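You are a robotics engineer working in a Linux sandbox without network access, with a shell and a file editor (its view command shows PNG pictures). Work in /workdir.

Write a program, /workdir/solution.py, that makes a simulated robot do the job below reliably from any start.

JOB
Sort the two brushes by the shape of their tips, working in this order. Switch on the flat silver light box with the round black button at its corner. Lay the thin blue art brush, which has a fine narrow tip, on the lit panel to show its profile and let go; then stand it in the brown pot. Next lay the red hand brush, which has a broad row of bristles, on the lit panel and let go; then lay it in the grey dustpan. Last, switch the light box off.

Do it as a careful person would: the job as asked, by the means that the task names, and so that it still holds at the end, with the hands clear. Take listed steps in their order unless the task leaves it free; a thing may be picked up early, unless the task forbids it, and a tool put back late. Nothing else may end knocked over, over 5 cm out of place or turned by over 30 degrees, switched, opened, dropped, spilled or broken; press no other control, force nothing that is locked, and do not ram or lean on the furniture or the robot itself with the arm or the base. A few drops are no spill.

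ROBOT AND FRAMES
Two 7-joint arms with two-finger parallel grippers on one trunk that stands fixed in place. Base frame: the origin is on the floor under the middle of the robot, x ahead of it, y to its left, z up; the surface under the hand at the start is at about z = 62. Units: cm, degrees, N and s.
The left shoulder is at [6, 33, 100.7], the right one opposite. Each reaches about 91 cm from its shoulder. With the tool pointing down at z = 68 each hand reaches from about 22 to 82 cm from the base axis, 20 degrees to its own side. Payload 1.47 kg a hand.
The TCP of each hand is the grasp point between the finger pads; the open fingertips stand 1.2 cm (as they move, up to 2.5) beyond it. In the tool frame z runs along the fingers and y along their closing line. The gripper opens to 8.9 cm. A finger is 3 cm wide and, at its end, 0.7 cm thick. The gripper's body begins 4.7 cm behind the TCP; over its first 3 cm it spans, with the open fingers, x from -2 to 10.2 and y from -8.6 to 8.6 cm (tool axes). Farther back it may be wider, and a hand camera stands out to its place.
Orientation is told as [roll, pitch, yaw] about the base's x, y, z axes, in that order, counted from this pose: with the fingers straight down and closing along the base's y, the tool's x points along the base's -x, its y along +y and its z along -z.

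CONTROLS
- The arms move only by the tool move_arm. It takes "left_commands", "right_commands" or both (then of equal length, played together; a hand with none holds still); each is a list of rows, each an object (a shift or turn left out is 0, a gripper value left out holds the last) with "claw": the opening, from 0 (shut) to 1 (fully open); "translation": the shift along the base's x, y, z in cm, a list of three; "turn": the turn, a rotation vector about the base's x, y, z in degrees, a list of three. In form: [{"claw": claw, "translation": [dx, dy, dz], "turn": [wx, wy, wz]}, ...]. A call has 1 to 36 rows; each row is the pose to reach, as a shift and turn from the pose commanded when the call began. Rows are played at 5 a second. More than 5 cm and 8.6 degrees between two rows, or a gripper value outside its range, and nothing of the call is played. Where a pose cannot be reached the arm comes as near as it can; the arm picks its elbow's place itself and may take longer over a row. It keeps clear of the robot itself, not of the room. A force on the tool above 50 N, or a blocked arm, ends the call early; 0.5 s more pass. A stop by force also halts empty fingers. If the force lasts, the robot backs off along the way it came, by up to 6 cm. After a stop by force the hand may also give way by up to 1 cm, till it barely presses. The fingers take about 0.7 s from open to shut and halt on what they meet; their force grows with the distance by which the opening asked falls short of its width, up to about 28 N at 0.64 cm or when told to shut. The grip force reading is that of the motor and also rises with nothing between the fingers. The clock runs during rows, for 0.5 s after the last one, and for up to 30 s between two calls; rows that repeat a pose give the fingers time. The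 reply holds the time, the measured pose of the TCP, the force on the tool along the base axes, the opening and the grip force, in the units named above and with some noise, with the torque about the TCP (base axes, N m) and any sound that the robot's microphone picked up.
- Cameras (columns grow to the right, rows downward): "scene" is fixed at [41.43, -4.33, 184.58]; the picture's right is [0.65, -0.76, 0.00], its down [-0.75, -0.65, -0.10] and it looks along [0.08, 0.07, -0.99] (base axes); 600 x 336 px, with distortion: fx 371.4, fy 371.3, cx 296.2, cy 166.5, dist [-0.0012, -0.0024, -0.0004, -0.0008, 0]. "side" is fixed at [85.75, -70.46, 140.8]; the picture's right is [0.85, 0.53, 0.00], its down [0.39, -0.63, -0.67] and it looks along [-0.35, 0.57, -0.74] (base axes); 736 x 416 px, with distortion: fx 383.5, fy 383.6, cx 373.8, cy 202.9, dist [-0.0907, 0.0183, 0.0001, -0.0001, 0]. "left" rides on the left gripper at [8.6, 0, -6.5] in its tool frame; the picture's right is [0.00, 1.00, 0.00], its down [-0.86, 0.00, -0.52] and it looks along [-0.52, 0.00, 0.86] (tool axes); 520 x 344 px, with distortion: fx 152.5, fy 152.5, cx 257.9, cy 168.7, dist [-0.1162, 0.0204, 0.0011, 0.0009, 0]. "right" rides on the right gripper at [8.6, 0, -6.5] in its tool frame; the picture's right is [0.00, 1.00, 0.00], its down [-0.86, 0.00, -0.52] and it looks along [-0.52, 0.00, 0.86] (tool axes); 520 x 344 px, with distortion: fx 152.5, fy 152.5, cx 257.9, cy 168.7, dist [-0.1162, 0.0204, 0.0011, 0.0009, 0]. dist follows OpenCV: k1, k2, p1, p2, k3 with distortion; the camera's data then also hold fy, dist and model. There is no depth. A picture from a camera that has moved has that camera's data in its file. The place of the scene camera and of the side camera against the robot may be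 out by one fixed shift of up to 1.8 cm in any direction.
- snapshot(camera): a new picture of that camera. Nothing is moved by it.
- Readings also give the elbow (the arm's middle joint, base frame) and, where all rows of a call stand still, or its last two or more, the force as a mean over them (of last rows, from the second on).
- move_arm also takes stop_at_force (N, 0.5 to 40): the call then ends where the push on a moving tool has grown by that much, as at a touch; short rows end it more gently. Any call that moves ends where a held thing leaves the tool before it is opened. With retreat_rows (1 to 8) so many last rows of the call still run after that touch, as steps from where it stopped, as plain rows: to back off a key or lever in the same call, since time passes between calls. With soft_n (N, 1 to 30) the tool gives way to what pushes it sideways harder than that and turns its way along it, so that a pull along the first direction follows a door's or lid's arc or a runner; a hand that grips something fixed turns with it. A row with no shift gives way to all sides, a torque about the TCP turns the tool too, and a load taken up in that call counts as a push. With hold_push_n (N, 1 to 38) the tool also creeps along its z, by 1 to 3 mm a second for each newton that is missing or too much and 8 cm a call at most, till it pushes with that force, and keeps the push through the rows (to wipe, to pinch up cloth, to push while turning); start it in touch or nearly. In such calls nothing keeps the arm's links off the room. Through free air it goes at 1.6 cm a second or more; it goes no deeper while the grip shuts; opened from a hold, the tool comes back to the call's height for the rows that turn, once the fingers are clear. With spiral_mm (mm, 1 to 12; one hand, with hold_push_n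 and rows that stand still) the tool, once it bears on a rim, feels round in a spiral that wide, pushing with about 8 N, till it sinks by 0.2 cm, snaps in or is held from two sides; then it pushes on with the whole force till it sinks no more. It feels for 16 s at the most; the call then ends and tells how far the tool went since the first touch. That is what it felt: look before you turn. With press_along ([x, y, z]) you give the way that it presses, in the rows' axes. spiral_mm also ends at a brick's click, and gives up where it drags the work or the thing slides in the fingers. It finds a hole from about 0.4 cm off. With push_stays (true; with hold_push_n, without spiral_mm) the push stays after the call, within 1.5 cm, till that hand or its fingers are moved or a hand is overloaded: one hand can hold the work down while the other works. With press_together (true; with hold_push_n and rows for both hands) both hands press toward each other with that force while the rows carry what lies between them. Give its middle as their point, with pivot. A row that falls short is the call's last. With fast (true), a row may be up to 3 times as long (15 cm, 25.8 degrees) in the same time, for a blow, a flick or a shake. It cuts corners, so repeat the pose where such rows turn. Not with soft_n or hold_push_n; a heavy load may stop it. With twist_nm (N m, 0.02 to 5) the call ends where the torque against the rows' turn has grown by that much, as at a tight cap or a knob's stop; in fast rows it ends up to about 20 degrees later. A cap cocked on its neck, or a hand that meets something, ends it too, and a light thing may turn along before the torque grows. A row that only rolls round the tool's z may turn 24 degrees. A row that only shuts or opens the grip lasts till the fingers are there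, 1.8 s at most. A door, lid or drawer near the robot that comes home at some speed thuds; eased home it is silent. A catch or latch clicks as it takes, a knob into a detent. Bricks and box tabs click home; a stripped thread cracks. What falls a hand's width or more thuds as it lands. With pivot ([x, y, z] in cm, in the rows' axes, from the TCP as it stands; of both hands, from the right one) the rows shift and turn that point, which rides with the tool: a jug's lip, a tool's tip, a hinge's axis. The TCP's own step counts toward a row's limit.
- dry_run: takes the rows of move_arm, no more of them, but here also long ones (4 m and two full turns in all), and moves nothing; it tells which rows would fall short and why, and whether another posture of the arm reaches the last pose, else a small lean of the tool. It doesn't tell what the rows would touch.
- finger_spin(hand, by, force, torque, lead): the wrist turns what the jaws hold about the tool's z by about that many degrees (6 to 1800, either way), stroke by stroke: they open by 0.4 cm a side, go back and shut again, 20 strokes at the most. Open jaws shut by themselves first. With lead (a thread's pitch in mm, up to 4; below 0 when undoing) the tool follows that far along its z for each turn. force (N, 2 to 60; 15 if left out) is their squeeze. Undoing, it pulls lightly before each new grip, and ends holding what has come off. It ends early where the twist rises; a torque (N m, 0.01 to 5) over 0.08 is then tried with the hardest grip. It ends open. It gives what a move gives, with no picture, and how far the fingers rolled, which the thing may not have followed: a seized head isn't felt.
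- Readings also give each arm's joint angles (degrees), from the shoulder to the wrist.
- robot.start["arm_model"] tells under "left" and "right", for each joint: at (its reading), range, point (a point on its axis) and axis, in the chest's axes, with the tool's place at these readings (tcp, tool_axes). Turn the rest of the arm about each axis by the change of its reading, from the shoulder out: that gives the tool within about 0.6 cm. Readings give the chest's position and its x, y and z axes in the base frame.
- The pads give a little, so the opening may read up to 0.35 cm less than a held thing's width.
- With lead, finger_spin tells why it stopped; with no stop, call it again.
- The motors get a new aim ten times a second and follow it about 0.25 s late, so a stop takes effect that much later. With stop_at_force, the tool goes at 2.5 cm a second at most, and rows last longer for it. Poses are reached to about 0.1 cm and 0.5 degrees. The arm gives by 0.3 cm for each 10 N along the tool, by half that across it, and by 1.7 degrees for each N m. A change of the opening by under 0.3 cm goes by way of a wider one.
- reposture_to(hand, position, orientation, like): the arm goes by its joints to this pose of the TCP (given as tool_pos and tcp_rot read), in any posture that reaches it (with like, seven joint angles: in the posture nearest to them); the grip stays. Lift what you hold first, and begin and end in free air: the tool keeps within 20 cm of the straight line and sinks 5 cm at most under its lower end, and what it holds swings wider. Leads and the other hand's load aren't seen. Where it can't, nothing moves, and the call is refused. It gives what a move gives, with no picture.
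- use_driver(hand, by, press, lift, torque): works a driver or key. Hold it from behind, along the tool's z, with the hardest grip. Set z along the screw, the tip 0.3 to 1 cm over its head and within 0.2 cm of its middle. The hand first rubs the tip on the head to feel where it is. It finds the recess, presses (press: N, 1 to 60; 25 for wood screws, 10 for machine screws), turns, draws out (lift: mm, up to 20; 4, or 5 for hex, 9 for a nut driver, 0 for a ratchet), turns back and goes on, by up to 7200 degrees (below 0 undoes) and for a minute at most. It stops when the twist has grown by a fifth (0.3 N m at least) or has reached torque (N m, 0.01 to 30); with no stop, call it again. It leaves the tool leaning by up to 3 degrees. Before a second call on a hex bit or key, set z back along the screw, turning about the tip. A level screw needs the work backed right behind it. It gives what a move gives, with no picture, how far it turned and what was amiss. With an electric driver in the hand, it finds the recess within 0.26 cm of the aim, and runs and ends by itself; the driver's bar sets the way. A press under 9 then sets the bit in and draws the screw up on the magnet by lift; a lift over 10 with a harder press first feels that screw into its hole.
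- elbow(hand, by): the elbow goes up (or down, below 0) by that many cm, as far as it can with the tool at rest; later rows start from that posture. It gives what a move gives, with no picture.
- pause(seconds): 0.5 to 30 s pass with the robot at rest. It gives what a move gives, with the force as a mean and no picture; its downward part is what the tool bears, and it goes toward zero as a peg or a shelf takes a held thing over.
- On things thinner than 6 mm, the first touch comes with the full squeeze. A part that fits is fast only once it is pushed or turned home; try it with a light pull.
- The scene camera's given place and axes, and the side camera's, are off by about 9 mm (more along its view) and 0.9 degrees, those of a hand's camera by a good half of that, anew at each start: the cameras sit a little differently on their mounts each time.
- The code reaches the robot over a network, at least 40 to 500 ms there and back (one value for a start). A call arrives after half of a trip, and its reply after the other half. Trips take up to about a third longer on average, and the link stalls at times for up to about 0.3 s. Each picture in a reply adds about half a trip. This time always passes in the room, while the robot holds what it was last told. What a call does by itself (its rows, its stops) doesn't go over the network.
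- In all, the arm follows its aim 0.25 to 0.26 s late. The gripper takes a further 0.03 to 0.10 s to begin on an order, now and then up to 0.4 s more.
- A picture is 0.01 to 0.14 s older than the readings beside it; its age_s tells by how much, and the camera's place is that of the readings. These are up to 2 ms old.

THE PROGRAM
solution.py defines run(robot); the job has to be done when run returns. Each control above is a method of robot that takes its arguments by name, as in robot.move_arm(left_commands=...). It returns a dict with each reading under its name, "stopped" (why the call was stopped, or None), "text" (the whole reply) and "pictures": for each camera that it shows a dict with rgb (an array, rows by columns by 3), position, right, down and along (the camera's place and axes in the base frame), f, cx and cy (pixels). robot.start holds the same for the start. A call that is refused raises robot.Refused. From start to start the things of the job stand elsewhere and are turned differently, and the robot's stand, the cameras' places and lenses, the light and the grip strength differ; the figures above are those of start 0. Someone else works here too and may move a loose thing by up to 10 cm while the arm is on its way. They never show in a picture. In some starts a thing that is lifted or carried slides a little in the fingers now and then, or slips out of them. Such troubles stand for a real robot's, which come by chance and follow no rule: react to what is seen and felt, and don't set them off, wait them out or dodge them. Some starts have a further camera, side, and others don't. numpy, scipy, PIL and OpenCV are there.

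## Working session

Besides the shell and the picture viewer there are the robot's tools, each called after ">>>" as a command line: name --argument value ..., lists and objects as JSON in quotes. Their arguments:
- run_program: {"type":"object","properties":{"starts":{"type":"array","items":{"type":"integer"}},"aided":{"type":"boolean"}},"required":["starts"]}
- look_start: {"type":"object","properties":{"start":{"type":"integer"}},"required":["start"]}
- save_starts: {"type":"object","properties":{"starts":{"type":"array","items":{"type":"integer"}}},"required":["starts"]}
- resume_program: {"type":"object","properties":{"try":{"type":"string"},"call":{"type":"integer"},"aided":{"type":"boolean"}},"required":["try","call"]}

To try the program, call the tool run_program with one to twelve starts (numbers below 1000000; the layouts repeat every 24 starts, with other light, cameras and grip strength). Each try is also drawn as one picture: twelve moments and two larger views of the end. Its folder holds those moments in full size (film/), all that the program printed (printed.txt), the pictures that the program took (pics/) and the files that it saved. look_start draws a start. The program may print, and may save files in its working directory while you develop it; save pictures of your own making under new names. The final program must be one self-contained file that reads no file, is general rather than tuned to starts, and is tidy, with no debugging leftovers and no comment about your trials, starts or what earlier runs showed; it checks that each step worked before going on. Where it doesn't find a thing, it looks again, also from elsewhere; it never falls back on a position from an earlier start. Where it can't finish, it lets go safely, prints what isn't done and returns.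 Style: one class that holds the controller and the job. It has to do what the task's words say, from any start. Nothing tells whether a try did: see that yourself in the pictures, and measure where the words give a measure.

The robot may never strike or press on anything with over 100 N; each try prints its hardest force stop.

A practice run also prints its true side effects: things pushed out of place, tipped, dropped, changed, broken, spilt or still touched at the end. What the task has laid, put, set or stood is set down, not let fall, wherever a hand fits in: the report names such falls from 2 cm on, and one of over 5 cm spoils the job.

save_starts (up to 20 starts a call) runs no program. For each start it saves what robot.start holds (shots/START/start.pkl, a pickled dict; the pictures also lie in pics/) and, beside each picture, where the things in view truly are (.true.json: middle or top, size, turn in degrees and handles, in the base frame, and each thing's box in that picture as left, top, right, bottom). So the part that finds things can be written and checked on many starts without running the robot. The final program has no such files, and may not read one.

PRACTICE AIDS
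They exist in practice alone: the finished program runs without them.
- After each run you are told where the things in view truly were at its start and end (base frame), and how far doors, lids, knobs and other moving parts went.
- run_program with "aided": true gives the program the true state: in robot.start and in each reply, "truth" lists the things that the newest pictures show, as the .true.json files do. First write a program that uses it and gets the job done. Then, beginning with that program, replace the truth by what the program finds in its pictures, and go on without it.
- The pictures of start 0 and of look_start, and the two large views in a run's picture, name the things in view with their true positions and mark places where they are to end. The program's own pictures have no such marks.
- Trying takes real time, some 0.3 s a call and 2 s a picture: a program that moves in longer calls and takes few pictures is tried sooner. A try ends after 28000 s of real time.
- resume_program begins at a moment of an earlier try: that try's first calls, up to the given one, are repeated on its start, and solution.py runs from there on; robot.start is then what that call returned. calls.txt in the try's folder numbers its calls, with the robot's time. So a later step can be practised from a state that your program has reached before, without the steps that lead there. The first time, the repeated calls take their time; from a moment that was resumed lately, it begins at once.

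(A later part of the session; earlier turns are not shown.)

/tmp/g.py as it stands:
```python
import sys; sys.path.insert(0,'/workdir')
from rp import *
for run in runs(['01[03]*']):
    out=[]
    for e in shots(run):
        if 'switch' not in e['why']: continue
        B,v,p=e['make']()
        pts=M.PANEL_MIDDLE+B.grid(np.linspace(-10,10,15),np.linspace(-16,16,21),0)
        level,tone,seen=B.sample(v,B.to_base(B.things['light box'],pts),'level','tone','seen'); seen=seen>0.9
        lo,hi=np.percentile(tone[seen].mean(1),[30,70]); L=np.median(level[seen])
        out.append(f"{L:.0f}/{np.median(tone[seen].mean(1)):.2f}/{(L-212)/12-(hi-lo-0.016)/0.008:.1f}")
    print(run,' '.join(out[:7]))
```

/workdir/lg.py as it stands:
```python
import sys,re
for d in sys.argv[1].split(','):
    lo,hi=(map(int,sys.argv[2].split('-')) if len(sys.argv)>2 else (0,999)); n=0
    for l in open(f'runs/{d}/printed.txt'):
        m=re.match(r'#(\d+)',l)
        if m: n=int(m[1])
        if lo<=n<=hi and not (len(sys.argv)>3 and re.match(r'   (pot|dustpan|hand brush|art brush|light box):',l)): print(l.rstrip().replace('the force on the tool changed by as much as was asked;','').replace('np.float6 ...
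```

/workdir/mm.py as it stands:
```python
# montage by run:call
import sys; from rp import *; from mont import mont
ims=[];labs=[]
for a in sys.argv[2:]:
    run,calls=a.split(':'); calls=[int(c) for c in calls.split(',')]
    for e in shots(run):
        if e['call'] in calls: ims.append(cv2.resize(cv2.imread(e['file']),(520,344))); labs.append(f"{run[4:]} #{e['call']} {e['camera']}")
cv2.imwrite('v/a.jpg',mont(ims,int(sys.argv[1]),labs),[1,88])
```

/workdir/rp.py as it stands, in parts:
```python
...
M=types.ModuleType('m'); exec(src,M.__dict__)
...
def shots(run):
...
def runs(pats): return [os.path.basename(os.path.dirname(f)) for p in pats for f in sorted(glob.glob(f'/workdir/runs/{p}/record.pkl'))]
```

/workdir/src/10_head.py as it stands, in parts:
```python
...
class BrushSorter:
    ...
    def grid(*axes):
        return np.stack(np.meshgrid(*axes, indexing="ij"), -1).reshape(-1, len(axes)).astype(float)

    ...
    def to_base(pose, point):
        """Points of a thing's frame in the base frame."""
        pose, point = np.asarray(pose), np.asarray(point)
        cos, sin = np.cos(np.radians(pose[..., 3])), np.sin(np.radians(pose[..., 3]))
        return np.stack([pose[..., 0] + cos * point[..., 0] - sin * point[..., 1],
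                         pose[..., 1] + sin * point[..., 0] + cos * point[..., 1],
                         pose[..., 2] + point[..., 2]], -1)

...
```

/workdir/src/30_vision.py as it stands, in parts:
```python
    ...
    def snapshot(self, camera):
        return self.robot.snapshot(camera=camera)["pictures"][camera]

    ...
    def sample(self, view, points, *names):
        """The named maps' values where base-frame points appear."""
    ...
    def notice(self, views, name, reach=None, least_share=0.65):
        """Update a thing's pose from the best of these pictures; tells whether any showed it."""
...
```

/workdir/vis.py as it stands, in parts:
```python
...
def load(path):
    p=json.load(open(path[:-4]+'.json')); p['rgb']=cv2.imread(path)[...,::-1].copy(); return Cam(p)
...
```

```bash
cd /workdir && for d in runs/014_*; do echo "$d: $(grep -E 'Setback|Not done|job is done|Trace' $d/printed.txt | uniq -c | tr -s ' ' | tr '\n' ';')"; done; python3 lg.py 014_start10 48-90 x | cut -c1-200
```

```text
runs/014_start10:  1 Setback: the hand brush is not in the fingers; 5 Setback: the hand brush was not seen to lie still; 1 Not done: lay the hand brush on the lit panel; lay the hand brush in the dustpan;
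runs/014_start11:  1 The job is done.;
runs/014_start12:  1 The job is done.;
runs/014_start13:  5 Setback: the light box did not switch; 1 The job is done.;
runs/014_start14:  1 The job is done.;
runs/014_start16:  1 The job is done.;
runs/014_start4:  1 Setback: the light box is no longer where it was; 17 Setback: the light box was not found; 1 Not done: lay the hand brush on the lit panel; lay the hand brush in the dustpan; switch the light box off;
runs/014_start5:  1 The job is done.;
runs/014_start6:  1 The job is done.;
runs/014_start7:  1 The job is done.;
runs/014_start8:  1 The job is done.;
runs/014_start9:  1 The job is done.;
#48 move l t121 p[46.28, 0.19, 80.3] r[0.0, -0.1, 89.6] F[0.0, 0.5, 0.5] w6.41 q[35, 23, 4, 116, -2, 41, -50]
#49 snap left
#50 move l t124 p[46.06, -0.26, 77.17] r[0.0, -0.1, 89.6] F[-0.3, -0.5, -0.2] w6.41 q[36, 26, 4, 117, -3, 37, -49]
#51 move l t129 p[46.07, -0.26, 68.21] r[0.0, -0.1, 89.6] F[-0.4, 0.2, -0.5] w6.41 q[38, 39, 2, 115, -3, 26, -49]
#52 snap left
#53 move l t131 p[46.04, -0.25, 68.21] r[0.1, -0.1, 89.6] F[0.9, -0.3, 0.2] w3.6 q[38, 39, 2, 115, -3, 26, -49]
#54 move l t133 p[46.04, -0.27, 72.16] r[0.1, -0.1, 89.6] F[-0.2, 0.2, -1.9] w3.6 q[37, 33, 2, 116, -3, 31, -49]
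   plan_ending ['light box'] -> ((3.484284968444613), array([ 65.3,   6.7,  70.4, 450. ,   0. ]))   (1.2s)
#55 move l t137 p[63.13, 5.99, 79.51] r[-0.1, -0.1, 89.6] F[0.1, 0.8, -0.3] w0.0 q[24, 42, 2, 85, -2, 53, -64] stopped in row 11 (left hand): the held thing left the tool; the commanded pose is now th
Setback: the hand brush is not in the fingers
#56 move l t139 p[63.0, 4.9, 79.91] r[0.0, -0.1, 90.1] F[-0.5, 1.1, 0.3] w0.0 q[24, 43, 2, 83, -2, 54, -62]
#57 snap left
   plan_grasp ['hand brush', 'light box'] -> ((4.506179342101425), 'left', array([3. , 0. , 6.2, 0. , 0. ]))   (1.7s)
#58 move l t144 p[54.32, 10.83, 80.19] r[0.2, 0.2, 95.5] F[-0.6, 0.1, -0.2] w6.42 q[23, 25, 2, 114, -1, 42, -59]
#59 snap left
   plan_grasp ['hand brush', 'light box'] -> ((4.59603792506126), 'left', array([3. , 0. , 6.2, 0. , 0. ]))   (1.7s)
#60 move l t148 p[52.56, 16.35, 80.15] r[0.2, 0.2, 95.0] F[0.6, 0.5, -1.0] w6.42 q[18, 19, 1, 122, 0, 39, -65]
#61 snap left
   plan_grasp ['hand brush', 'light box'] -> ((3.4875443070299026), 'left', array([  3. ,   0. ,   6.2, 180. ,   0. ]))   (1.7s)
#62 move l t153 p[53.74, 6.08, 80.13] r[0.2, 0.1, 95.0] F[0.0, 0.2, -0.9] w6.42 q[26, 27, 4, 109, -2, 44, -54]
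#63 snap left
   plan_grasp ['hand brush', 'light box'] -> ((4.5886586558307405), 'left', array([3. , 0. , 6.2, 0. , 0. ]))   (1.7s)
#64 move l t157 p[52.5, 15.58, 80.24] r[0.2, 0.2, 95.0] F[0.2, -0.6, 0.8] w6.42 q[18, 19, 3, 122, -1, 39, -64]
#65 snap left
Setback: the hand brush was not seen to lie still
   plan_grasp ['hand brush', 'light box'] -> ((3.4872160405996535), 'left', array([  3. ,   0. ,   6.2, 180. ,   0. ]))   (1.8s)
#66 move l t162 p[53.69, 5.88, 80.21] r[0.3, 0.1, 94.6] F[0.7, -0.3, 0.4] w6.42 q[27, 27, 3, 109, -2, 44, -55]
#67 snap left
   plan_grasp ['hand brush', 'light box'] -> ((4.587665744122184), 'left', array([3. , 0. , 6.2, 0. , 0. ]))   (1.8s)
#68 move l t167 p[52.44, 15.44, 80.21] r[0.2, 0.2, 95.1] F[-0.2, -0.6, -0.5] w6.42 q[19, 19, 2, 122, 0, 39, -64]
#69 snap left
   plan_grasp ['hand brush', 'light box'] -> ((3.4871051494963026), 'left', array([  3. ,   0. ,   6.2, 180. ,   0. ]))   (1.7s)
#70 move l t171 p[53.7, 5.76, 80.16] r[0.3, 0.1, 94.6] F[-0.2, 0.3, -0.7] w6.42 q[26, 28, 4, 109, -2, 44, -54]
#71 snap left
   plan_grasp ['hand brush', 'light box'] -> ((4.588005648510498), 'left', array([3. , 0. , 6.2, 0. , 0. ]))   (1.7s)
#72 move l t176 p[52.45, 15.5, 80.15] r[0.2, 0.1, 95.1] F[-0.3, 0.4, -0.3] w6.42 q[18, 19, 2, 122, -1, 39, -64]
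#73 snap left
Setback: the hand brush was not seen to lie still
   plan_grasp ['hand brush', 'light box'] -> ((3.48675087765555), 'left', array([  3. ,   0. ,   6.2, 180. ,   0. ]))   (1.7s)
#74 move l t181 p[53.7, 5.12, 80.19] r[0.2, 0.1, 94.6] F[0.8, -0.4, 0.1] w6.42 q[28, 28, 3, 108, -2, 44, -54]
#75 snap left
   plan_grasp ['hand brush', 'light box'] -> ((4.585753886142746), 'left', array([3. , 0. , 6.2, 0. , 0. ]))   (1.8s)
#76 move l t186 p[52.46, 15.33, 80.17] r[0.2, 0.1, 95.1] F[-0.5, -0.1, -1.1] w6.42 q[19, 19, 2, 122, 0, 39, -64]
#77 snap left
   plan_grasp ['hand brush', 'light box'] -> ((3.4870898399251677), 'left', array([  3. ,   0. ,   6.2, 180. ,   0. ]))   (1.7s)
#78 move l t190 p[53.79, 5.24, 80.13] r[0.3, 0.1, 94.6] F[0.9, 0.5, -0.1] w6.42 q[26, 28, 4, 108, -2, 44, -54]
#79 snap left
   plan_grasp ['hand brush', 'light box'] -> ((4.584090546139128), 'left', array([3. , 0. , 6.2, 0. , 0. ]))   (1.7s)
#80 move l t195 p[52.53, 15.3, 80.19] r[0.2, 0.1, 95.1] F[0.0, -0.4, 0.3] w6.42 q[18, 19, 3, 122, -1, 39, -63]
#81 snap left
Setback: the hand brush was not seen to lie still
   plan_grasp ['hand brush', 'light box'] -> ((3.486849602236625), 'left', array([  3. ,   0. ,   6.2, 180. ,   0. ]))   (1.7s)
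#82 move l t199 p[53.68, 5.76, 80.15] r[0.2, 0.1, 94.2] F[-0.3, 0.1, 0.2] w6.42 q[27, 27, 3, 109, -2, 44, -55]
#83 snap left
   plan_grasp ['hand brush', 'light box'] -> ((4.587228312895097), 'left', array([3. , 0. , 6.2, 0. , 0. ]))   (1.7s)
#84 move l t204 p[52.47, 15.4, 80.16] r[0.2, 0.1, 94.7] F[0.0, -0.1, 1.1] w6.42 q[19, 19, 1, 122, -1, 39, -64]
#85 snap left
   plan_grasp ['hand brush', 'light box'] -> ((3.4875899980647738), 'left', array([  3. ,   0. ,   6.2, 180. ,   0. ]))   (1.8s)
#86 move l t208 p[53.78, 5.46, 80.14] r[0.2, 0.0, 94.7] F[0.1, -0.6, 0.2] w6.42 q[26, 28, 4, 108, -2, 44, -54]
#87 snap left
   plan_grasp ['hand brush', 'light box'] -> ((4.586331850931305), 'left', array([3. , 0. , 6.2, 0. , 0. ]))   (1.8s)
#88 move l t213 p[52.48, 15.49, 80.12] r[0.0, 0.1, 95.2] F[0.4, 0.3, 0.4] w6.42 q[18, 19, 2, 122, -1, 39, -63]
#89 snap left
Setback: the hand brush was not seen to lie still
   plan_grasp ['hand brush', 'light box'] -> ((3.487621800002699), 'left', array([  3. ,   0. ,   6.2, 180. ,   0. ]))   (1.7s)
#90 move l t218 p[53.81, 5.37, 80.16] r[0.2, 0.0, 94.7] F[-0.6, -0.6, 0.5] w6.42 q[27, 28, 3, 108, -2, 44, -54]
```

```bash
cd /workdir && python3 lg.py 014_start4 56-72 | cut -c1-200
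```

```text
#56 move l t136 p[51.05, -4.76, 68.44] r[0.1, -15.1, -90.2] F[0.5, -0.2, 0.3] w3.62 q[39, 45, -1, 105, 32, 24, 100]
#57 move l t138 p[51.14, -4.76, 72.46] r[0.1, -15.0, -90.2] F[0.7, 0.5, -2.0] w3.62 q[41, 39, -3, 107, 30, 28, 102]
   plan_ending ['light box'] -> ((4.599378363681019), array([ 70. ,   2.6,  70.7, 270. ,  15. ]))   (1.2s)
#58 move l t143 p[70.0, 2.5, 80.65] r[0.0, -15.1, -90.2] F[-0.5, -0.2, -2.5] w3.62 q[26, 55, -8, 63, 24, 59, 100]
#59 snap left
   in hand: off [ 0.4 -0.  -0.1] tilt 0
   pot: False [53.6 38.2 62.   0. ]  d0.9 sc [0.0]
   dustpan: False [ 56.5 -34.7  62.   16.1]  d1.2 sc [0.23]
   light box: False [77.   4.9 62.   0. ]  d1.9 sc [0.27, 0.35]
Setback: the light box is no longer where it was
   light box: False [77.   4.9 62.   0. ]  dinf sc []
#60 move l t148 p[53.59, 17.68, 95.16] r[0.4, -7.8, 149.1] F[0.1, 1.0, -2.4] w3.62 q[14, 13, 5, 103, -2, 73, -11]
#61 move l t152 p[37.1, 32.93, 109.65] r[0.2, 0.1, 27.9] F[-0.6, -0.5, -3.3] w3.62 q[22, -34, -15, 125, -8, 88, -143]
#62 snap scene
   in hand: off [0.4 0.  0.5] tilt 15
#63 snap left
   in hand: off [0.4 0.  0.5] tilt 15
#64 snap right
   in hand: off [0.4 0.  0.5] tilt 15
   light box: True [77.9  4.3 62.   0.3]  d3.0 sc [0.99, 1.0, 0.73, 0.91, 0.86, 0.92]
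   light box: False [77.9  4.3 62.   0.3]  dinf sc []
#65 move r t157 p[59.31, -26.46, 79.9] r[-0.2, 0.4, -29.9] F[0.6, 0.5, 0.2] w8.88 q[8, 26, -1, 112, 0, 43, -144]
#66 snap right
   in hand: off [0.4 0.  0.5] tilt 15
   light box: False [77.9  4.3 62.   0.3]  dinf sc [0.48, 0.62]
#67 move r t160 p[59.18, 3.54, 79.88] r[-0.3, 0.5, -30.0] F[-1.1, 0.1, -0.2] w8.88 q[31, 45, 4, 79, -3, 56, -114]
#68 snap right
   in hand: off [0.4 0.  0.5] tilt 15
   light box: True [ 77.3   5.   62.  359.9]  d1.4 sc [0.75, 0.92] err [0.3 0. ] -0 tilt 0
   light box: False [ 77.3   5.   62.  359.9]  dinf sc []
   light box: False [ 77.3   5.   62.  359.9]  dinf sc []
   light box: False [ 77.3   5.   62.  359.9]  dinf sc []
   light box: False [ 77.3   5.   62.  359.9]  dinf sc []
   light box: False [ 77.3   5.   62.  359.9]  dinf sc []
Setback: the light box was not found
   light box: False [ 77.3   5.   62.  359.9]  dinf sc []
#69 move r t165 p[36.76, -33.03, 109.64] r[-0.1, 0.5, -27.8] F[0.1, -0.1, 0.1] w8.88 q[14, -33, -10, 125, -5, 88, -146]
#70 snap scene
   in hand: off [0.4 0.  0.5] tilt 15
#71 snap left
   in hand: off [0.4 0.  0.5] tilt 15
#72 snap right
   in hand: off [0.4 0.  0.5] tilt 15
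   light box: True [77.9  4.3 62.   0.3]  d3.0 sc [0.99, 1.0, 0.75, 0.92, 0.86, 0.95]
   light box: False [77.9  4.3 62.   0.3]  dinf sc []
```

```bash
cd /workdir && python3 lg.py 014_start13 76-120 x | cut -c1-200 | sed 's/ q\[.*\]//' | head -60; python3 mm.py 3 014_start10:49,52,57,59,61,63
```

```text
#76 move r t196 p[58.77, -29.25, 78.56] r[0.1, 0.3, 73.5] F[0.7, 0.0, -1.6] w3.63
#77 snap right
   in hand: off [ 0.   0.1 -0.1] tilt 4
   plan_ending ['dustpan'] -> ((1.8918183346831863), array([ 58.2, -31. ,  68.5, 432.5,   0. ]))   (0.1s)
#78 move r t199 p[58.21, -30.99, 78.55] r[0.1, 0.2, 72.5] F[-0.2, 0.0, -4.0] w3.63
#79 snap right
   in hand: off [-0.   0.1 -0.1] tilt 4
#80 move r t201 p[57.99, -30.89, 77.58] r[0.1, 0.2, 72.5] F[-0.4, 0.6, -2.5] w3.63
#81 move r t206 p[57.96, -30.94, 68.62] r[0.1, 0.2, 72.5] F[0.5, 0.5, -2.2] w3.63 stopped in row 22 (right hand):  the commanded pose now
#82 move r t208 p[57.95, -30.92, 68.57] r[0.0, 0.2, 72.5] F[0.8, -0.2, -0.1] w6.41
#83 move r t210 p[58.0, -30.83, 80.58] r[0.0, 0.2, 72.5] F[-0.7, 0.5, -0.6] w6.41
#84 snap right
#85 move r t214 p[52.67, -10.61, 84.87] r[-0.4, 0.0, 59.8] F[0.7, 0.2, 0.1] w0.0
#86 snap right
   lit [] -> True   (0.0s)
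#87 move r t217 p[53.2, -12.07, 69.8] r[0.0, -0.1, 59.9] F[0.3, 0.4, 0.2] w0.0
#88 move r t220 p[53.17, -11.97, 66.65] r[-0.1, -0.2, 59.9] F[1.7, -1.3, 1.2] w0.0 stopped in row 12 (right hand):  the commanded pose now  heard: click
#89 move r t222 p[53.09, -12.15, 84.81] r[0.0, -0.2, 59.9] F[0.0, 0.3, -1.1] w0.0
#90 snap right
   lit [] -> True   (0.0s)
Setback: the light box did not switch
#91 move r t225 p[52.73, -10.75, 84.79] r[0.0, -0.1, 59.9] F[-0.4, -0.3, 0.1] w0.0
#92 snap right
   lit [] -> True   (0.0s)
#93 move r t227 p[53.15, -12.15, 69.97] r[0.0, -0.1, 59.9] F[-0.1, -0.2, -0.3] w0.0
#94 move r t230 p[53.17, -12.12, 66.63] r[0.0, -0.2, 59.9] F[-0.2, -0.5, 2.1] w0.0 stopped in row 12 (right hand):  the commanded pose now  heard: click
#95 move r t233 p[53.14, -12.0, 84.72] r[0.1, 0.2, 59.9] F[-1.0, -0.2, 0.6] w0.0
#96 snap right
   lit [] -> True   (0.0s)
Setback: the light box did not switch
#97 move r t235 p[52.74, -10.69, 84.75] r[0.1, 0.2, 59.9] F[0.6, 0.2, -0.8] w0.0
#98 snap right
   lit [] -> True   (0.0s)
#99 move r t238 p[53.12, -11.97, 69.86] r[0.1, 0.2, 59.9] F[-1.1, -0.4, 0.1] w0.0
#100 move r t241 p[53.12, -12.05, 66.65] r[0.1, 0.2, 59.9] F[-1.0, -0.6, 2.0] w0.0 stopped in row 12 (right hand):  the commanded pose now  heard: click
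#101 move r t244 p[53.13, -12.12, 84.73] r[-0.1, 0.0, 60.0] F[0.3, -0.2, -0.4] w0.0
#102 snap right
   lit [] -> True   (0.0s)
Setback: the light box did not switch
#103 move r t246 p[52.76, -10.71, 84.74] r[-0.1, 0.0, 60.0] F[0.4, 0.4, -0.1] w0.0
#104 snap right
   lit [] -> True   (0.0s)
#105 move r t249 p[53.22, -12.11, 69.79] r[-0.1, 0.0, 60.0] F[0.5, 0.8, 0.2] w0.0
#106 move r t252 p[53.23, -12.08, 66.64] r[-0.1, 0.0, 60.0] F[0.3, 0.0, 1.8] w0.0 stopped in row 12 (right hand):  the commanded pose now  heard: click
#107 move r t254 p[53.14, -11.98, 84.88] r[-0.1, 0.0, 60.0] F[-0.1, -0.1, -0.7] w0.0
#108 snap right
   lit [] -> True   (0.0s)
Setback: the light box did not switch
#109 move r t257 p[52.65, -10.69, 84.74] r[-0.1, 0.0, 60.0] F[0.0, 0.4, -0.2] w0.0
#110 snap right
   lit [] -> True   (0.0s)
#111 move r t260 p[53.19, -12.04, 69.69] r[-0.1, 0.0, 60.0] F[-0.2, 0.3, 0.3] w0.0
#112 move r t263 p[53.14, -12.02, 66.63] r[-0.1, 0.0, 60.0] F[-0.5, -0.8, 1.8] w0.0 stopped in row 12 (right hand):  the commanded pose now  heard: click
#113 move r t265 p[53.08, -12.07, 84.86] r[-0.1, 0.0, 60.0] F[0.2, -0.3, 0.4] w0.0
#114 snap right
   lit [] -> True   (0.0s)
Setback: the light box did not switch
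#115 move r t267 p[52.75, -10.7, 84.83] r[-0.1, 0.0, 60.0] F[0.8, -0.2, 0.4] w0.0
#116 snap right
   lit [] -> False   (0.0s)
```

View /workdir/v/a.jpg

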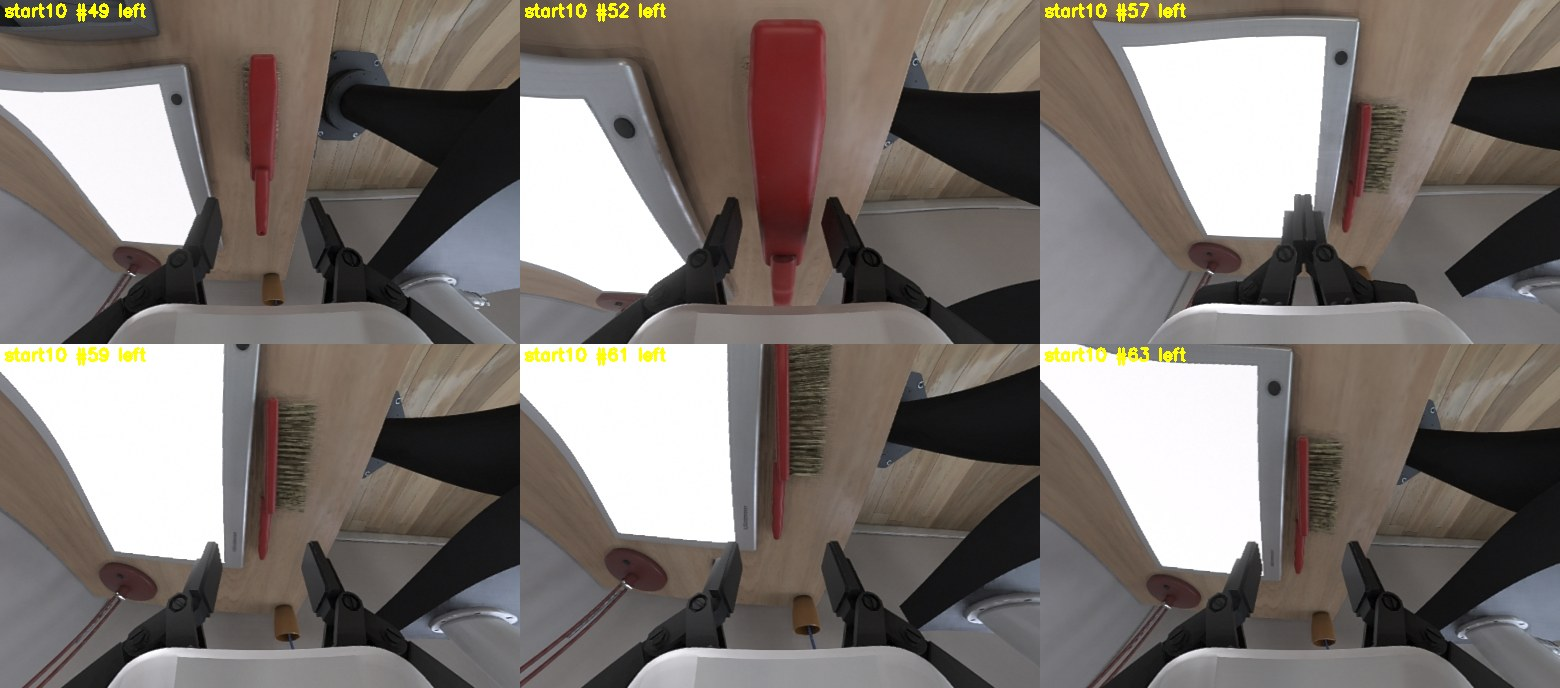

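```bash
cd /workdir && sed -i "s/runs(\['01\[03\]\*'\])/runs(sys.argv[1:])/; s/out\[:7\]/out[:14]/; s/{np.median(tone\[seen\].mean(1)):.2f}/{hi-lo:.3f}/" /tmp/g.py && python3 /tmp/g.py '014*'; python3 mm.py 3 014_start13:86,90,116 014_start4:59,66,68
```

```text
014_start10 171/0.047/-7.3 255/0.001/5.5 255/0.002/5.3 186/0.068/-8.7
014_start11 184/0.029/-4.0 255/0.001/5.5 220/0.002/2.4 150/0.018/-5.5
014_start12 197/0.045/-4.9 255/0.001/5.5 250/0.003/4.8 188/0.040/-5.0
014_start13 173/0.057/-8.4 253/0.003/5.0 255/0.002/5.3 204/0.011/-0.1 215/0.017/0.2 247/0.007/4.1 246/0.006/4.1 207/0.012/0.0 195/0.015/-1.4 253/0.003/5.0 252/0.003/4.9 196/0.012/-0.8 185/0.017/-2.4
014_start14 168/0.048/-7.6 249/0.003/4.7 250/0.001/5.0 153/0.024/-5.9
014_start16 164/0.042/-7.3 252/0.003/5.0 243/0.003/4.2 161/0.019/-4.6
014_start4 160/0.072/-11.3 253/0.002/5.1
014_start5 183/0.030/-4.2 246/0.004/4.3 241/0.006/3.7 183/0.032/-4.4
014_start6 177/0.045/-6.5 255/0.001/5.5 255/0.001/5.5 178/0.040/-5.8
014_start7 183/0.043/-5.8 241/0.005/3.8 255/0.001/5.5 190/0.021/-2.5
014_start8 173/0.049/-7.3 251/0.001/5.1 252/0.001/5.2 172/0.030/-5.1
014_start9 158/0.052/-9.0 254/0.001/5.4 254/0.001/5.3 168/0.033/-5.8
```

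View /workdir/v/a.jpg

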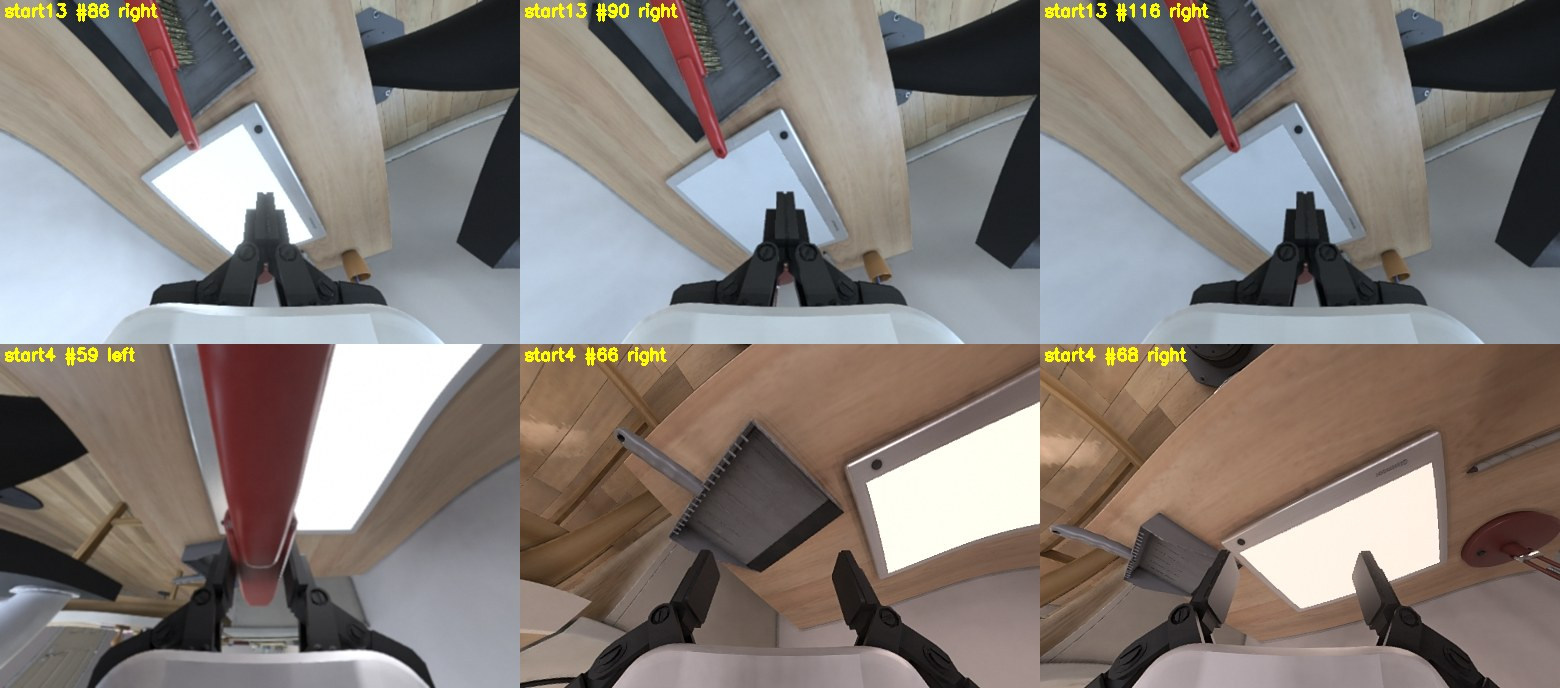

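```bash
cd /workdir && cat > /tmp/g.py <<'E'
import sys; sys.path.insert(0,'/workdir')
from rp import *
for run in runs(sys.argv[1:]):
    out=[]
    for e in shots(run):
        if 'switch' not in e['why']: continue
        B,v,p=e['make']()
        B.notice([v],'light box',13,0.3)
        span=np.linspace
        def frame(x,y): return M.PANEL_MIDDLE+np.vstack([B.grid([-x,x],span(-15,15,16),0),B.grid(span(-10,10,11),[-y,y],0)])
        pts=np.stack([frame(*M.PANEL_HALF+d) for d in (-1.5,1.0)])
        tone,seen=B.sample(v,B.to_base(B.things['light box'],pts),'tone','seen'); seen=(seen>0.9).all(0)
        d=(tone[0]-tone[1]).mean(1)[seen]
        pts=M.PANEL_MIDDLE+B.grid(np.linspace(-10,10,15),np.linspace(-16,16,21),0)
        level,tone,seen=B.sample(v,B.to_base(B.things['light box'],pts),'level','tone','seen'); seen=seen>0.9
        out.append(f"{np.median(level[seen]):.0f}/{np.median(d):.2f}")
    print(run[4:],' '.join(out[:8]))
E
python3 /tmp/g.py '01[034]*'
```

```text
start0 179/0.18 255/0.36 255/0.29 188/0.16
start1 179/0.22 252/0.52 255/0.35 206/0.22
start2 169/0.26 250/0.65 255/0.65 177/0.25
start3 171/0.24 255/0.50 254/0.55 162/0.27
start10 178/0.22 244/0.49
start11 184/0.22 253/0.43
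start12 168/0.24 243/0.68
start13 178/0.23 255/0.40
start14 153/0.26 255/0.63
start15 148/0.22 226/0.76 240/0.79 251/0.75 147/0.22
start4 161/0.26 162/0.25 158/0.25 159/0.25 157/0.26
start5 171/0.24 255/0.45
start6 182/0.25 253/0.62
start7 161/0.21 237/0.41 252/0.38
start8 175/0.23 252/0.55
start9 174/0.25 255/0.51
start10 172/0.22 255/0.43 255/0.61 187/0.20
start11 183/0.20 255/0.40 220/0.46 150/0.20
start12 196/0.23 255/0.52 250/0.54 188/0.23
start13 173/0.23 253/0.41 255/0.02 204/0.03 215/0.03 247/0.02 246/0.03 207/0.02
start14 168/0.25 249/0.67 250/0.49 153/0.24
start16 163/0.27 252/0.71 243/0.49 161/0.17
start4 159/0.25 253/0.63
start5 183/0.24 246/0.52 241/0.53 183/0.26
start6 178/0.25 255/0.52 255/0.58 178/0.24
start7 185/0.23 241/0.42 255/0.34 190/0.19
start8 174/0.24 251/0.57 252/0.57 172/0.26
start9 158/0.27 254/0.56 254/0.57 168/0.26
```

```bash
cd /workdir && cat > /tmp/g.py <<'E'
import sys; sys.path.insert(0,'/workdir')
from rp import *
D=[]
for run in runs(sys.argv[1:]):
    prev=None
    for e in shots(run):
        if 'switch' not in e['why']: continue
        B,v,p=e['make']()
        pts=M.PANEL_MIDDLE+B.grid(np.linspace(-10,10,15),np.linspace(-16,16,21),0)
        level,tone,seen=B.sample(v,B.to_base(B.things['light box'],pts),'level','tone','seen'); seen=seen>0.9
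        lo,mid,hi=np.percentile(tone[seen].mean(1),[30,50,70])
        f=np.array([np.median(level[seen]),mid,hi-lo])
        if prev and e['call']-prev[0] in (2,4): D.append((e['call']-prev[0],*(f-prev[1]),run))
        prev=(e['call'],f)
for k in (4,2):
    A=np.array([d[1:4] for d in D if d[0]==k]); 
    if k==4: A*=np.sign(A[:,1:2])
    print(k,len(A)); print(np.percentile(A,[0,5,50,100],axis=0).round(3).tolist()); print(np.sort(A@[1/15,1/0.06,0]).round(1))
E
python3 /tmp/g.py '01[034]*'
```

```text
4 47
[[31.712, 0.206, -0.07], [49.247, 0.227, -0.055], [76.849, 0.385, -0.038], [104.218, 0.651, -0.006]]
[ 6.5  6.8  7.   7.5  7.6  7.7  8.2  8.8  9.4 10.  10.  10.3 10.3 10.4 10.5 10.5 10.7 10.9 10.9 11.  11.  11.2 11.2 11.3 11.6 11.8 12.3 12.6 12.6 12.7 12.8 12.8 12.9 13.  13.2 13.2 13.3 13.3 13.9 14.1 14.1 14.2 14.3
 14.6 15.1 15.9 17.8]
2 11
[[-12.102, -0.045, -0.004], [-11.374, -0.024, -0.002], [-0.757, -0.001, 0.001], [15.014, 0.04, 0.005]]
[-0.8 -0.8 -0.3 -0.1 -0.1  0.1  0.1  0.1  0.3  0.7  1.6]
```

```bash
cd /workdir && cat > /tmp/mv.py <<'E'
import sys; sys.path.insert(0,'/workdir')
from rp import *
for run in runs(sys.argv[1:]):
    rec=pickle.load(open(f'/workdir/runs/{run}/record.pkl','rb')); last={}; out=[]
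    for e in rec['log']:
        for n,T in e['truth'].items():
            if not T.get('centre') or n not in ('art brush','hand brush','brush water pot','dustpan','light box','paper blending stump'): continue
            c=np.array(T['centre'])
            if e['state']['held']==n: last.pop(n,None); continue
            if n in last and np.linalg.norm(c-last[n][0])>0.7: out.append(f"{n[:5]} #{last[n][1]}-{e['call']} {'/'.join(e['why'])} d{c-last[n][0]} yaw{T['yaw']-last[n][2]:.0f}")
            last[n]=(c,e['call'],T['yaw'])
        if e['state']['held']: last.pop(e['state']['held'],None)
    if out: print(run[4:],out)
E
python3 /tmp/mv.py '01[034]*'; grep -h "in hand" runs/014_start{5,6,7,8,9,10,11,12,13,14,16}/printed.txt | awk '{print}' | python3 -c "
import sys,re,numpy as np
for l in sys.stdin:
    v=[float(x) for x in re.findall(r'-?\d+\.\d*',l.split('tilt')[0])]
    if np.linalg.norm(v)>1.0: print(l.strip(),end=' | ')
"
```

```text
start12 ['art b #29-35 search/pick d[-3.4 -8.8  0. ] yaw-8']
start5 ['art b #34-41 search/pick d[ 1.  -8.2  0. ] yaw12']
start8 ['art b #16-22 search/pick d[ 2.8 -8.5  0. ] yaw-3']
start10 ['hand  #52-57 overlook/search d[ 5.   9.7 -2.1] yaw7']
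```

```bash
cd /workdir && python3 lg.py 013_start8 15-23 | grep -v -E "^   (pot|dustpan|hand b)" | cut -c1-190; echo; python3 lg.py 014_start8 17-27 | grep -v -E "^   (pot|dustpan|hand b)" | cut -c1-190; echo; python3 lg.py 013_start12 28-36 | grep -v -E "^   (pot|dustpan|hand b)" | cut -c1-190; ls runs/013_start8
```

```text
#15 move l t41 p[51.8, 15.34, 76.2] r[0.3, -20.3, 127.0] F[0.3, -1.1, 0.4] w3.03 q[25, 34, 0, 104, -10, 61, -22]
#16 snap left
   art brush: True [ 49.7  18.9  62.  307. ]  d0.6 sc [0.69] err [ 1.2 -1.4] -1 tilt 0
#17 move l t43 p[52.38, 15.48, 73.41] r[-0.1, -20.5, 127.1] F[-0.2, -0.4, 0.1] w3.03 q[25, 38, 0, 102, -11, 58, -21]
#18 move l t49 p[50.53, 17.92, 64.86] r[0.0, -20.5, 127.1] F[-0.5, 1.6, 0.4] w3.03 q[24, 46, -1, 107, -13, 46, -20] stopped in row 23 (left hand):  the commanded pose now l
#19 move l t50 p[50.54, 17.89, 64.89] r[0.0, -20.5, 127.0] F[-0.3, -0.1, 0.1] w0.01 q[24, 46, -1, 107, -13, 46, -20]
Trying again: the art brush is not in the fingers
#20 move l t53 p[50.47, 17.93, 78.07] r[0.0, -20.5, 127.0] F[0.6, 0.1, 0.7] w0.01 q[23, 28, 0, 110, -12, 60, -22]
#21 move l t57 p[37.1, 32.78, 109.73] r[0.0, 0.4, 27.1] F[-0.1, 0.2, -0.5] w8.86 q[25, -34, -17, 124, -9, 89, -142]
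#22 snap scene
#23 snap left

#17 move r t37 p[36.96, -33.2, 109.65] r[-0.1, -0.1, -28.4] F[-0.3, -0.3, 0.2] w8.92 q[-10, -33, 7, 125, 4, 87, -156]
#18 move l t42 p[51.63, 15.5, 76.18] r[0.1, -20.0, 127.1] F[-0.2, 0.5, -0.4] w3.02 q[25, 33, 0, 105, -11, 60, -21]
#19 snap left
   art brush: True [ 48.8  20.1  62.  307.2]  d0.6 sc [0.65] err [ 0.3 -0.2] -1 tilt 0
#20 move l t45 p[51.59, 16.61, 73.4] r[0.1, -20.0, 127.0] F[-0.3, -0.2, -0.3] w3.02 q[24, 36, 0, 106, -11, 56, -22]
#21 move l t50 p[49.67, 19.01, 64.85] r[0.1, -20.0, 127.1] F[0.0, 0.3, 0.6] w3.02 q[23, 44, -2, 110, -13, 44, -20] stopped in row 23 (left hand):  the commanded pose now l
#22 snap left
#23 move l t52 p[49.71, 18.99, 64.87] r[0.1, -20.0, 127.1] F[-0.3, 0.0, 0.8] w0.91 q[23, 44, -2, 110, -13, 44, -20]
#24 move l t54 p[49.62, 19.04, 68.9] r[0.1, -20.0, 127.1] F[0.2, -0.2, -0.5] w0.91 q[23, 38, -1, 112, -13, 48, -21]
   plan_ending ['light box'] -> ((3.214597444199118), array([ 73.3,   4.4,  67.1, 299.9,  20. ]))   (0.7s)
#25 move l t60 p[56.98, 19.56, 77.13] r[-0.1, -20.1, -129.3] F[-0.3, 1.1, -0.5] w0.91 q[16, 34, -9, 103, 27, 57, 42]
#26 move l t66 p[73.2, 4.31, 77.05] r[-0.3, -19.9, -60.0] F[-0.3, -0.3, 0.0] w0.91 q[31, 58, -17, 69, 39, 45, 118]
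#27 snap left
   in hand: off [-0.4  0.   0.1] tilt 0
   light box: True [76.9  9.2 62.  -0.1]  d1.9 sc [0.42, 0.57] err [-0.1 -0.8] -0 tilt 0

#28 move r t76 p[68.9, -8.64, 78.01] r[0.0, 22.2, -76.8] F[-0.5, -0.2, 0.0] w3.05 q[30, 56, -25, 69, 48, 66, -112]
#29 snap right
   art brush: True [ 67.6  -3.2  64.2 282.5]  d0.6 sc [0.48] err [ 0.3 -1. ] -2 tilt 0
#30 move r t79 p[68.56, -7.84, 75.26] r[0.0, 22.6, -77.7] F[-0.3, 0.0, -0.2] w3.05 q[30, 58, -24, 70, 49, 63, -112]
#31 move r t84 p[67.97, -4.71, 67.09] r[0.0, 22.6, -77.8] F[0.0, 0.1, 0.6] w3.05 q[31, 69, -21, 64, 53, 57, -112] stopped in row 23 (right hand):  the commanded pose now
#32 move r t86 p[67.97, -4.73, 67.12] r[0.0, 22.6, -77.8] F[0.2, 0.5, 0.3] w0.0 q[31, 69, -21, 64, 53, 57, -112]
Trying again: the art brush is not in the fingers
#33 move r t88 p[67.87, -4.78, 77.89] r[-0.1, 22.6, -77.8] F[-0.3, -0.8, 0.1] w0.0 q[32, 56, -23, 69, 48, 64, -108]
#34 move r t92 p[36.84, -33.14, 109.65] r[0.1, 0.0, -27.8] F[0.8, -1.2, 0.5] w8.89 q[43, -39, -29, 125, -18, 91, -132]
#35 snap scene
#36 snap left
calls.txt
film
film.png
pics
printed.txt
record.pkl
solution.py
```

```bash
cd /workdir && sed -n 14,22p runs/013_start8/calls.txt | cut -c1-150; cat > solution.py <<'E'
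def show(r,t):
    T=[x for x in r.get("truth",[]) if x["name"]=="art brush"]
    print(t,[(x.get("centre"),x.get("yaw"),x.get("tilt")) for x in T])
def run(robot):
    show(robot.snapshot(camera="left"),"before")
    r=robot.move_arm(left_commands=[{"claw":1.5/8.9},{"claw":0.0}])
    print(r["left_width"],r["left_tool_pos"],r["stopped"])
    show(robot.snapshot(camera="left"),"after")
E
```

```text
14 36.1 s move_arm
15 40.6 s move_arm
16 40.8 s snapshot
17 43.4 s move_arm
18 49.0 s move_arm
19 50.5 s move_arm
20 52.8 s move_arm
21 57.3 s move_arm
22 57.5 s snapshot
```

>>> resume_program --try "013_start8" --call 18 --aided true

```text
start 8: the program ran to its end; ended at 51 s after 3 calls; force stops 0; side effects: none; picture: runs/015_start8/film.png
truly, at the start (base frame, cm): art brush middle [48.5, 20.3, 62.5], turned -52.0 degrees; light box top top [77.9, 10.0, 64.2], turned -90.0 degrees; brush water pot middle [59.4, 37.4, 66.2], turned -174.0 degrees; hand brush middle [48.1, -6.8, 65.9], turned -92.0 degrees; dustpan middle [71.5, -26.9, 65.2], turned -174.0 degrees
truly, at the end (base frame, cm): art brush middle [51.3, 11.8, 62.5], turned -55.0 degrees; light box top top [77.9, 10.0, 64.2], turned -90.0 degrees; brush water pot middle [59.4, 37.4, 66.2], turned -174.0 degrees; hand brush middle [48.1, -6.8, 65.9], turned -92.0 degrees; dustpan middle [71.5, -26.9, 65.2], turned -174.0 degrees; top plan chest drawer middle [70.5, 7.0, 53.2], slid to 0.0 (shut 0.0, open 61.3); light box middle [77.0, 10.0, 63.1], turned -90.0 degrees; second plan chest drawer middle [70.5, 7.0, 43.1], slid to 0.0 (shut 0.0, open 61.3); paper blending stump middle [71.0, 43.0, 62.7], turned -90.0 degrees; fixative sprayer trigger middle [19.5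, -65.7, 98.0], turned to -0.0 degrees (shut 0.0, open 20.0); fixative sprayer middle [21.0, -63.0, 91.2], turned 60.0 degrees; third plan chest drawer middle [70.5, 7.0, 33.0], slid to 0.0 (shut 0.0, open 61.3); cotton rag middle [43.5, -66.4, 80.3], its own corners [[31.5, -55.3, 80.3], [32.0, -76.9, 80.4], [53.9, -76.6, 80.3], [53.5, -55.1, 80.5]], 100% lying open
truly, parts that move: top plan chest drawer slides from 0 (shut) to 613 (open) mm: 0 at the start, 0 to 0 on the way, 0 at the end; second plan chest drawer slides from 0 (shut) to 613 (open) mm: 0 at the start, 0 to 0 on the way, 0 at the end; third plan chest drawer slides from 0 (shut) to 613 (open) mm: 0 at the start, 0 to 0 on the way, 0 at the end; fixative sprayer trigger turns from 0 (shut) to 20 (open) degrees: -0 at the start, -0 to -0 on the way, -0 at the end
before [([51.3, 11.8, 62.5], -55.0, 0)]
0.01 [50.54, 17.86, 64.88] None
after [([51.3, 11.8, 62.5], -55.0, 0)]
```

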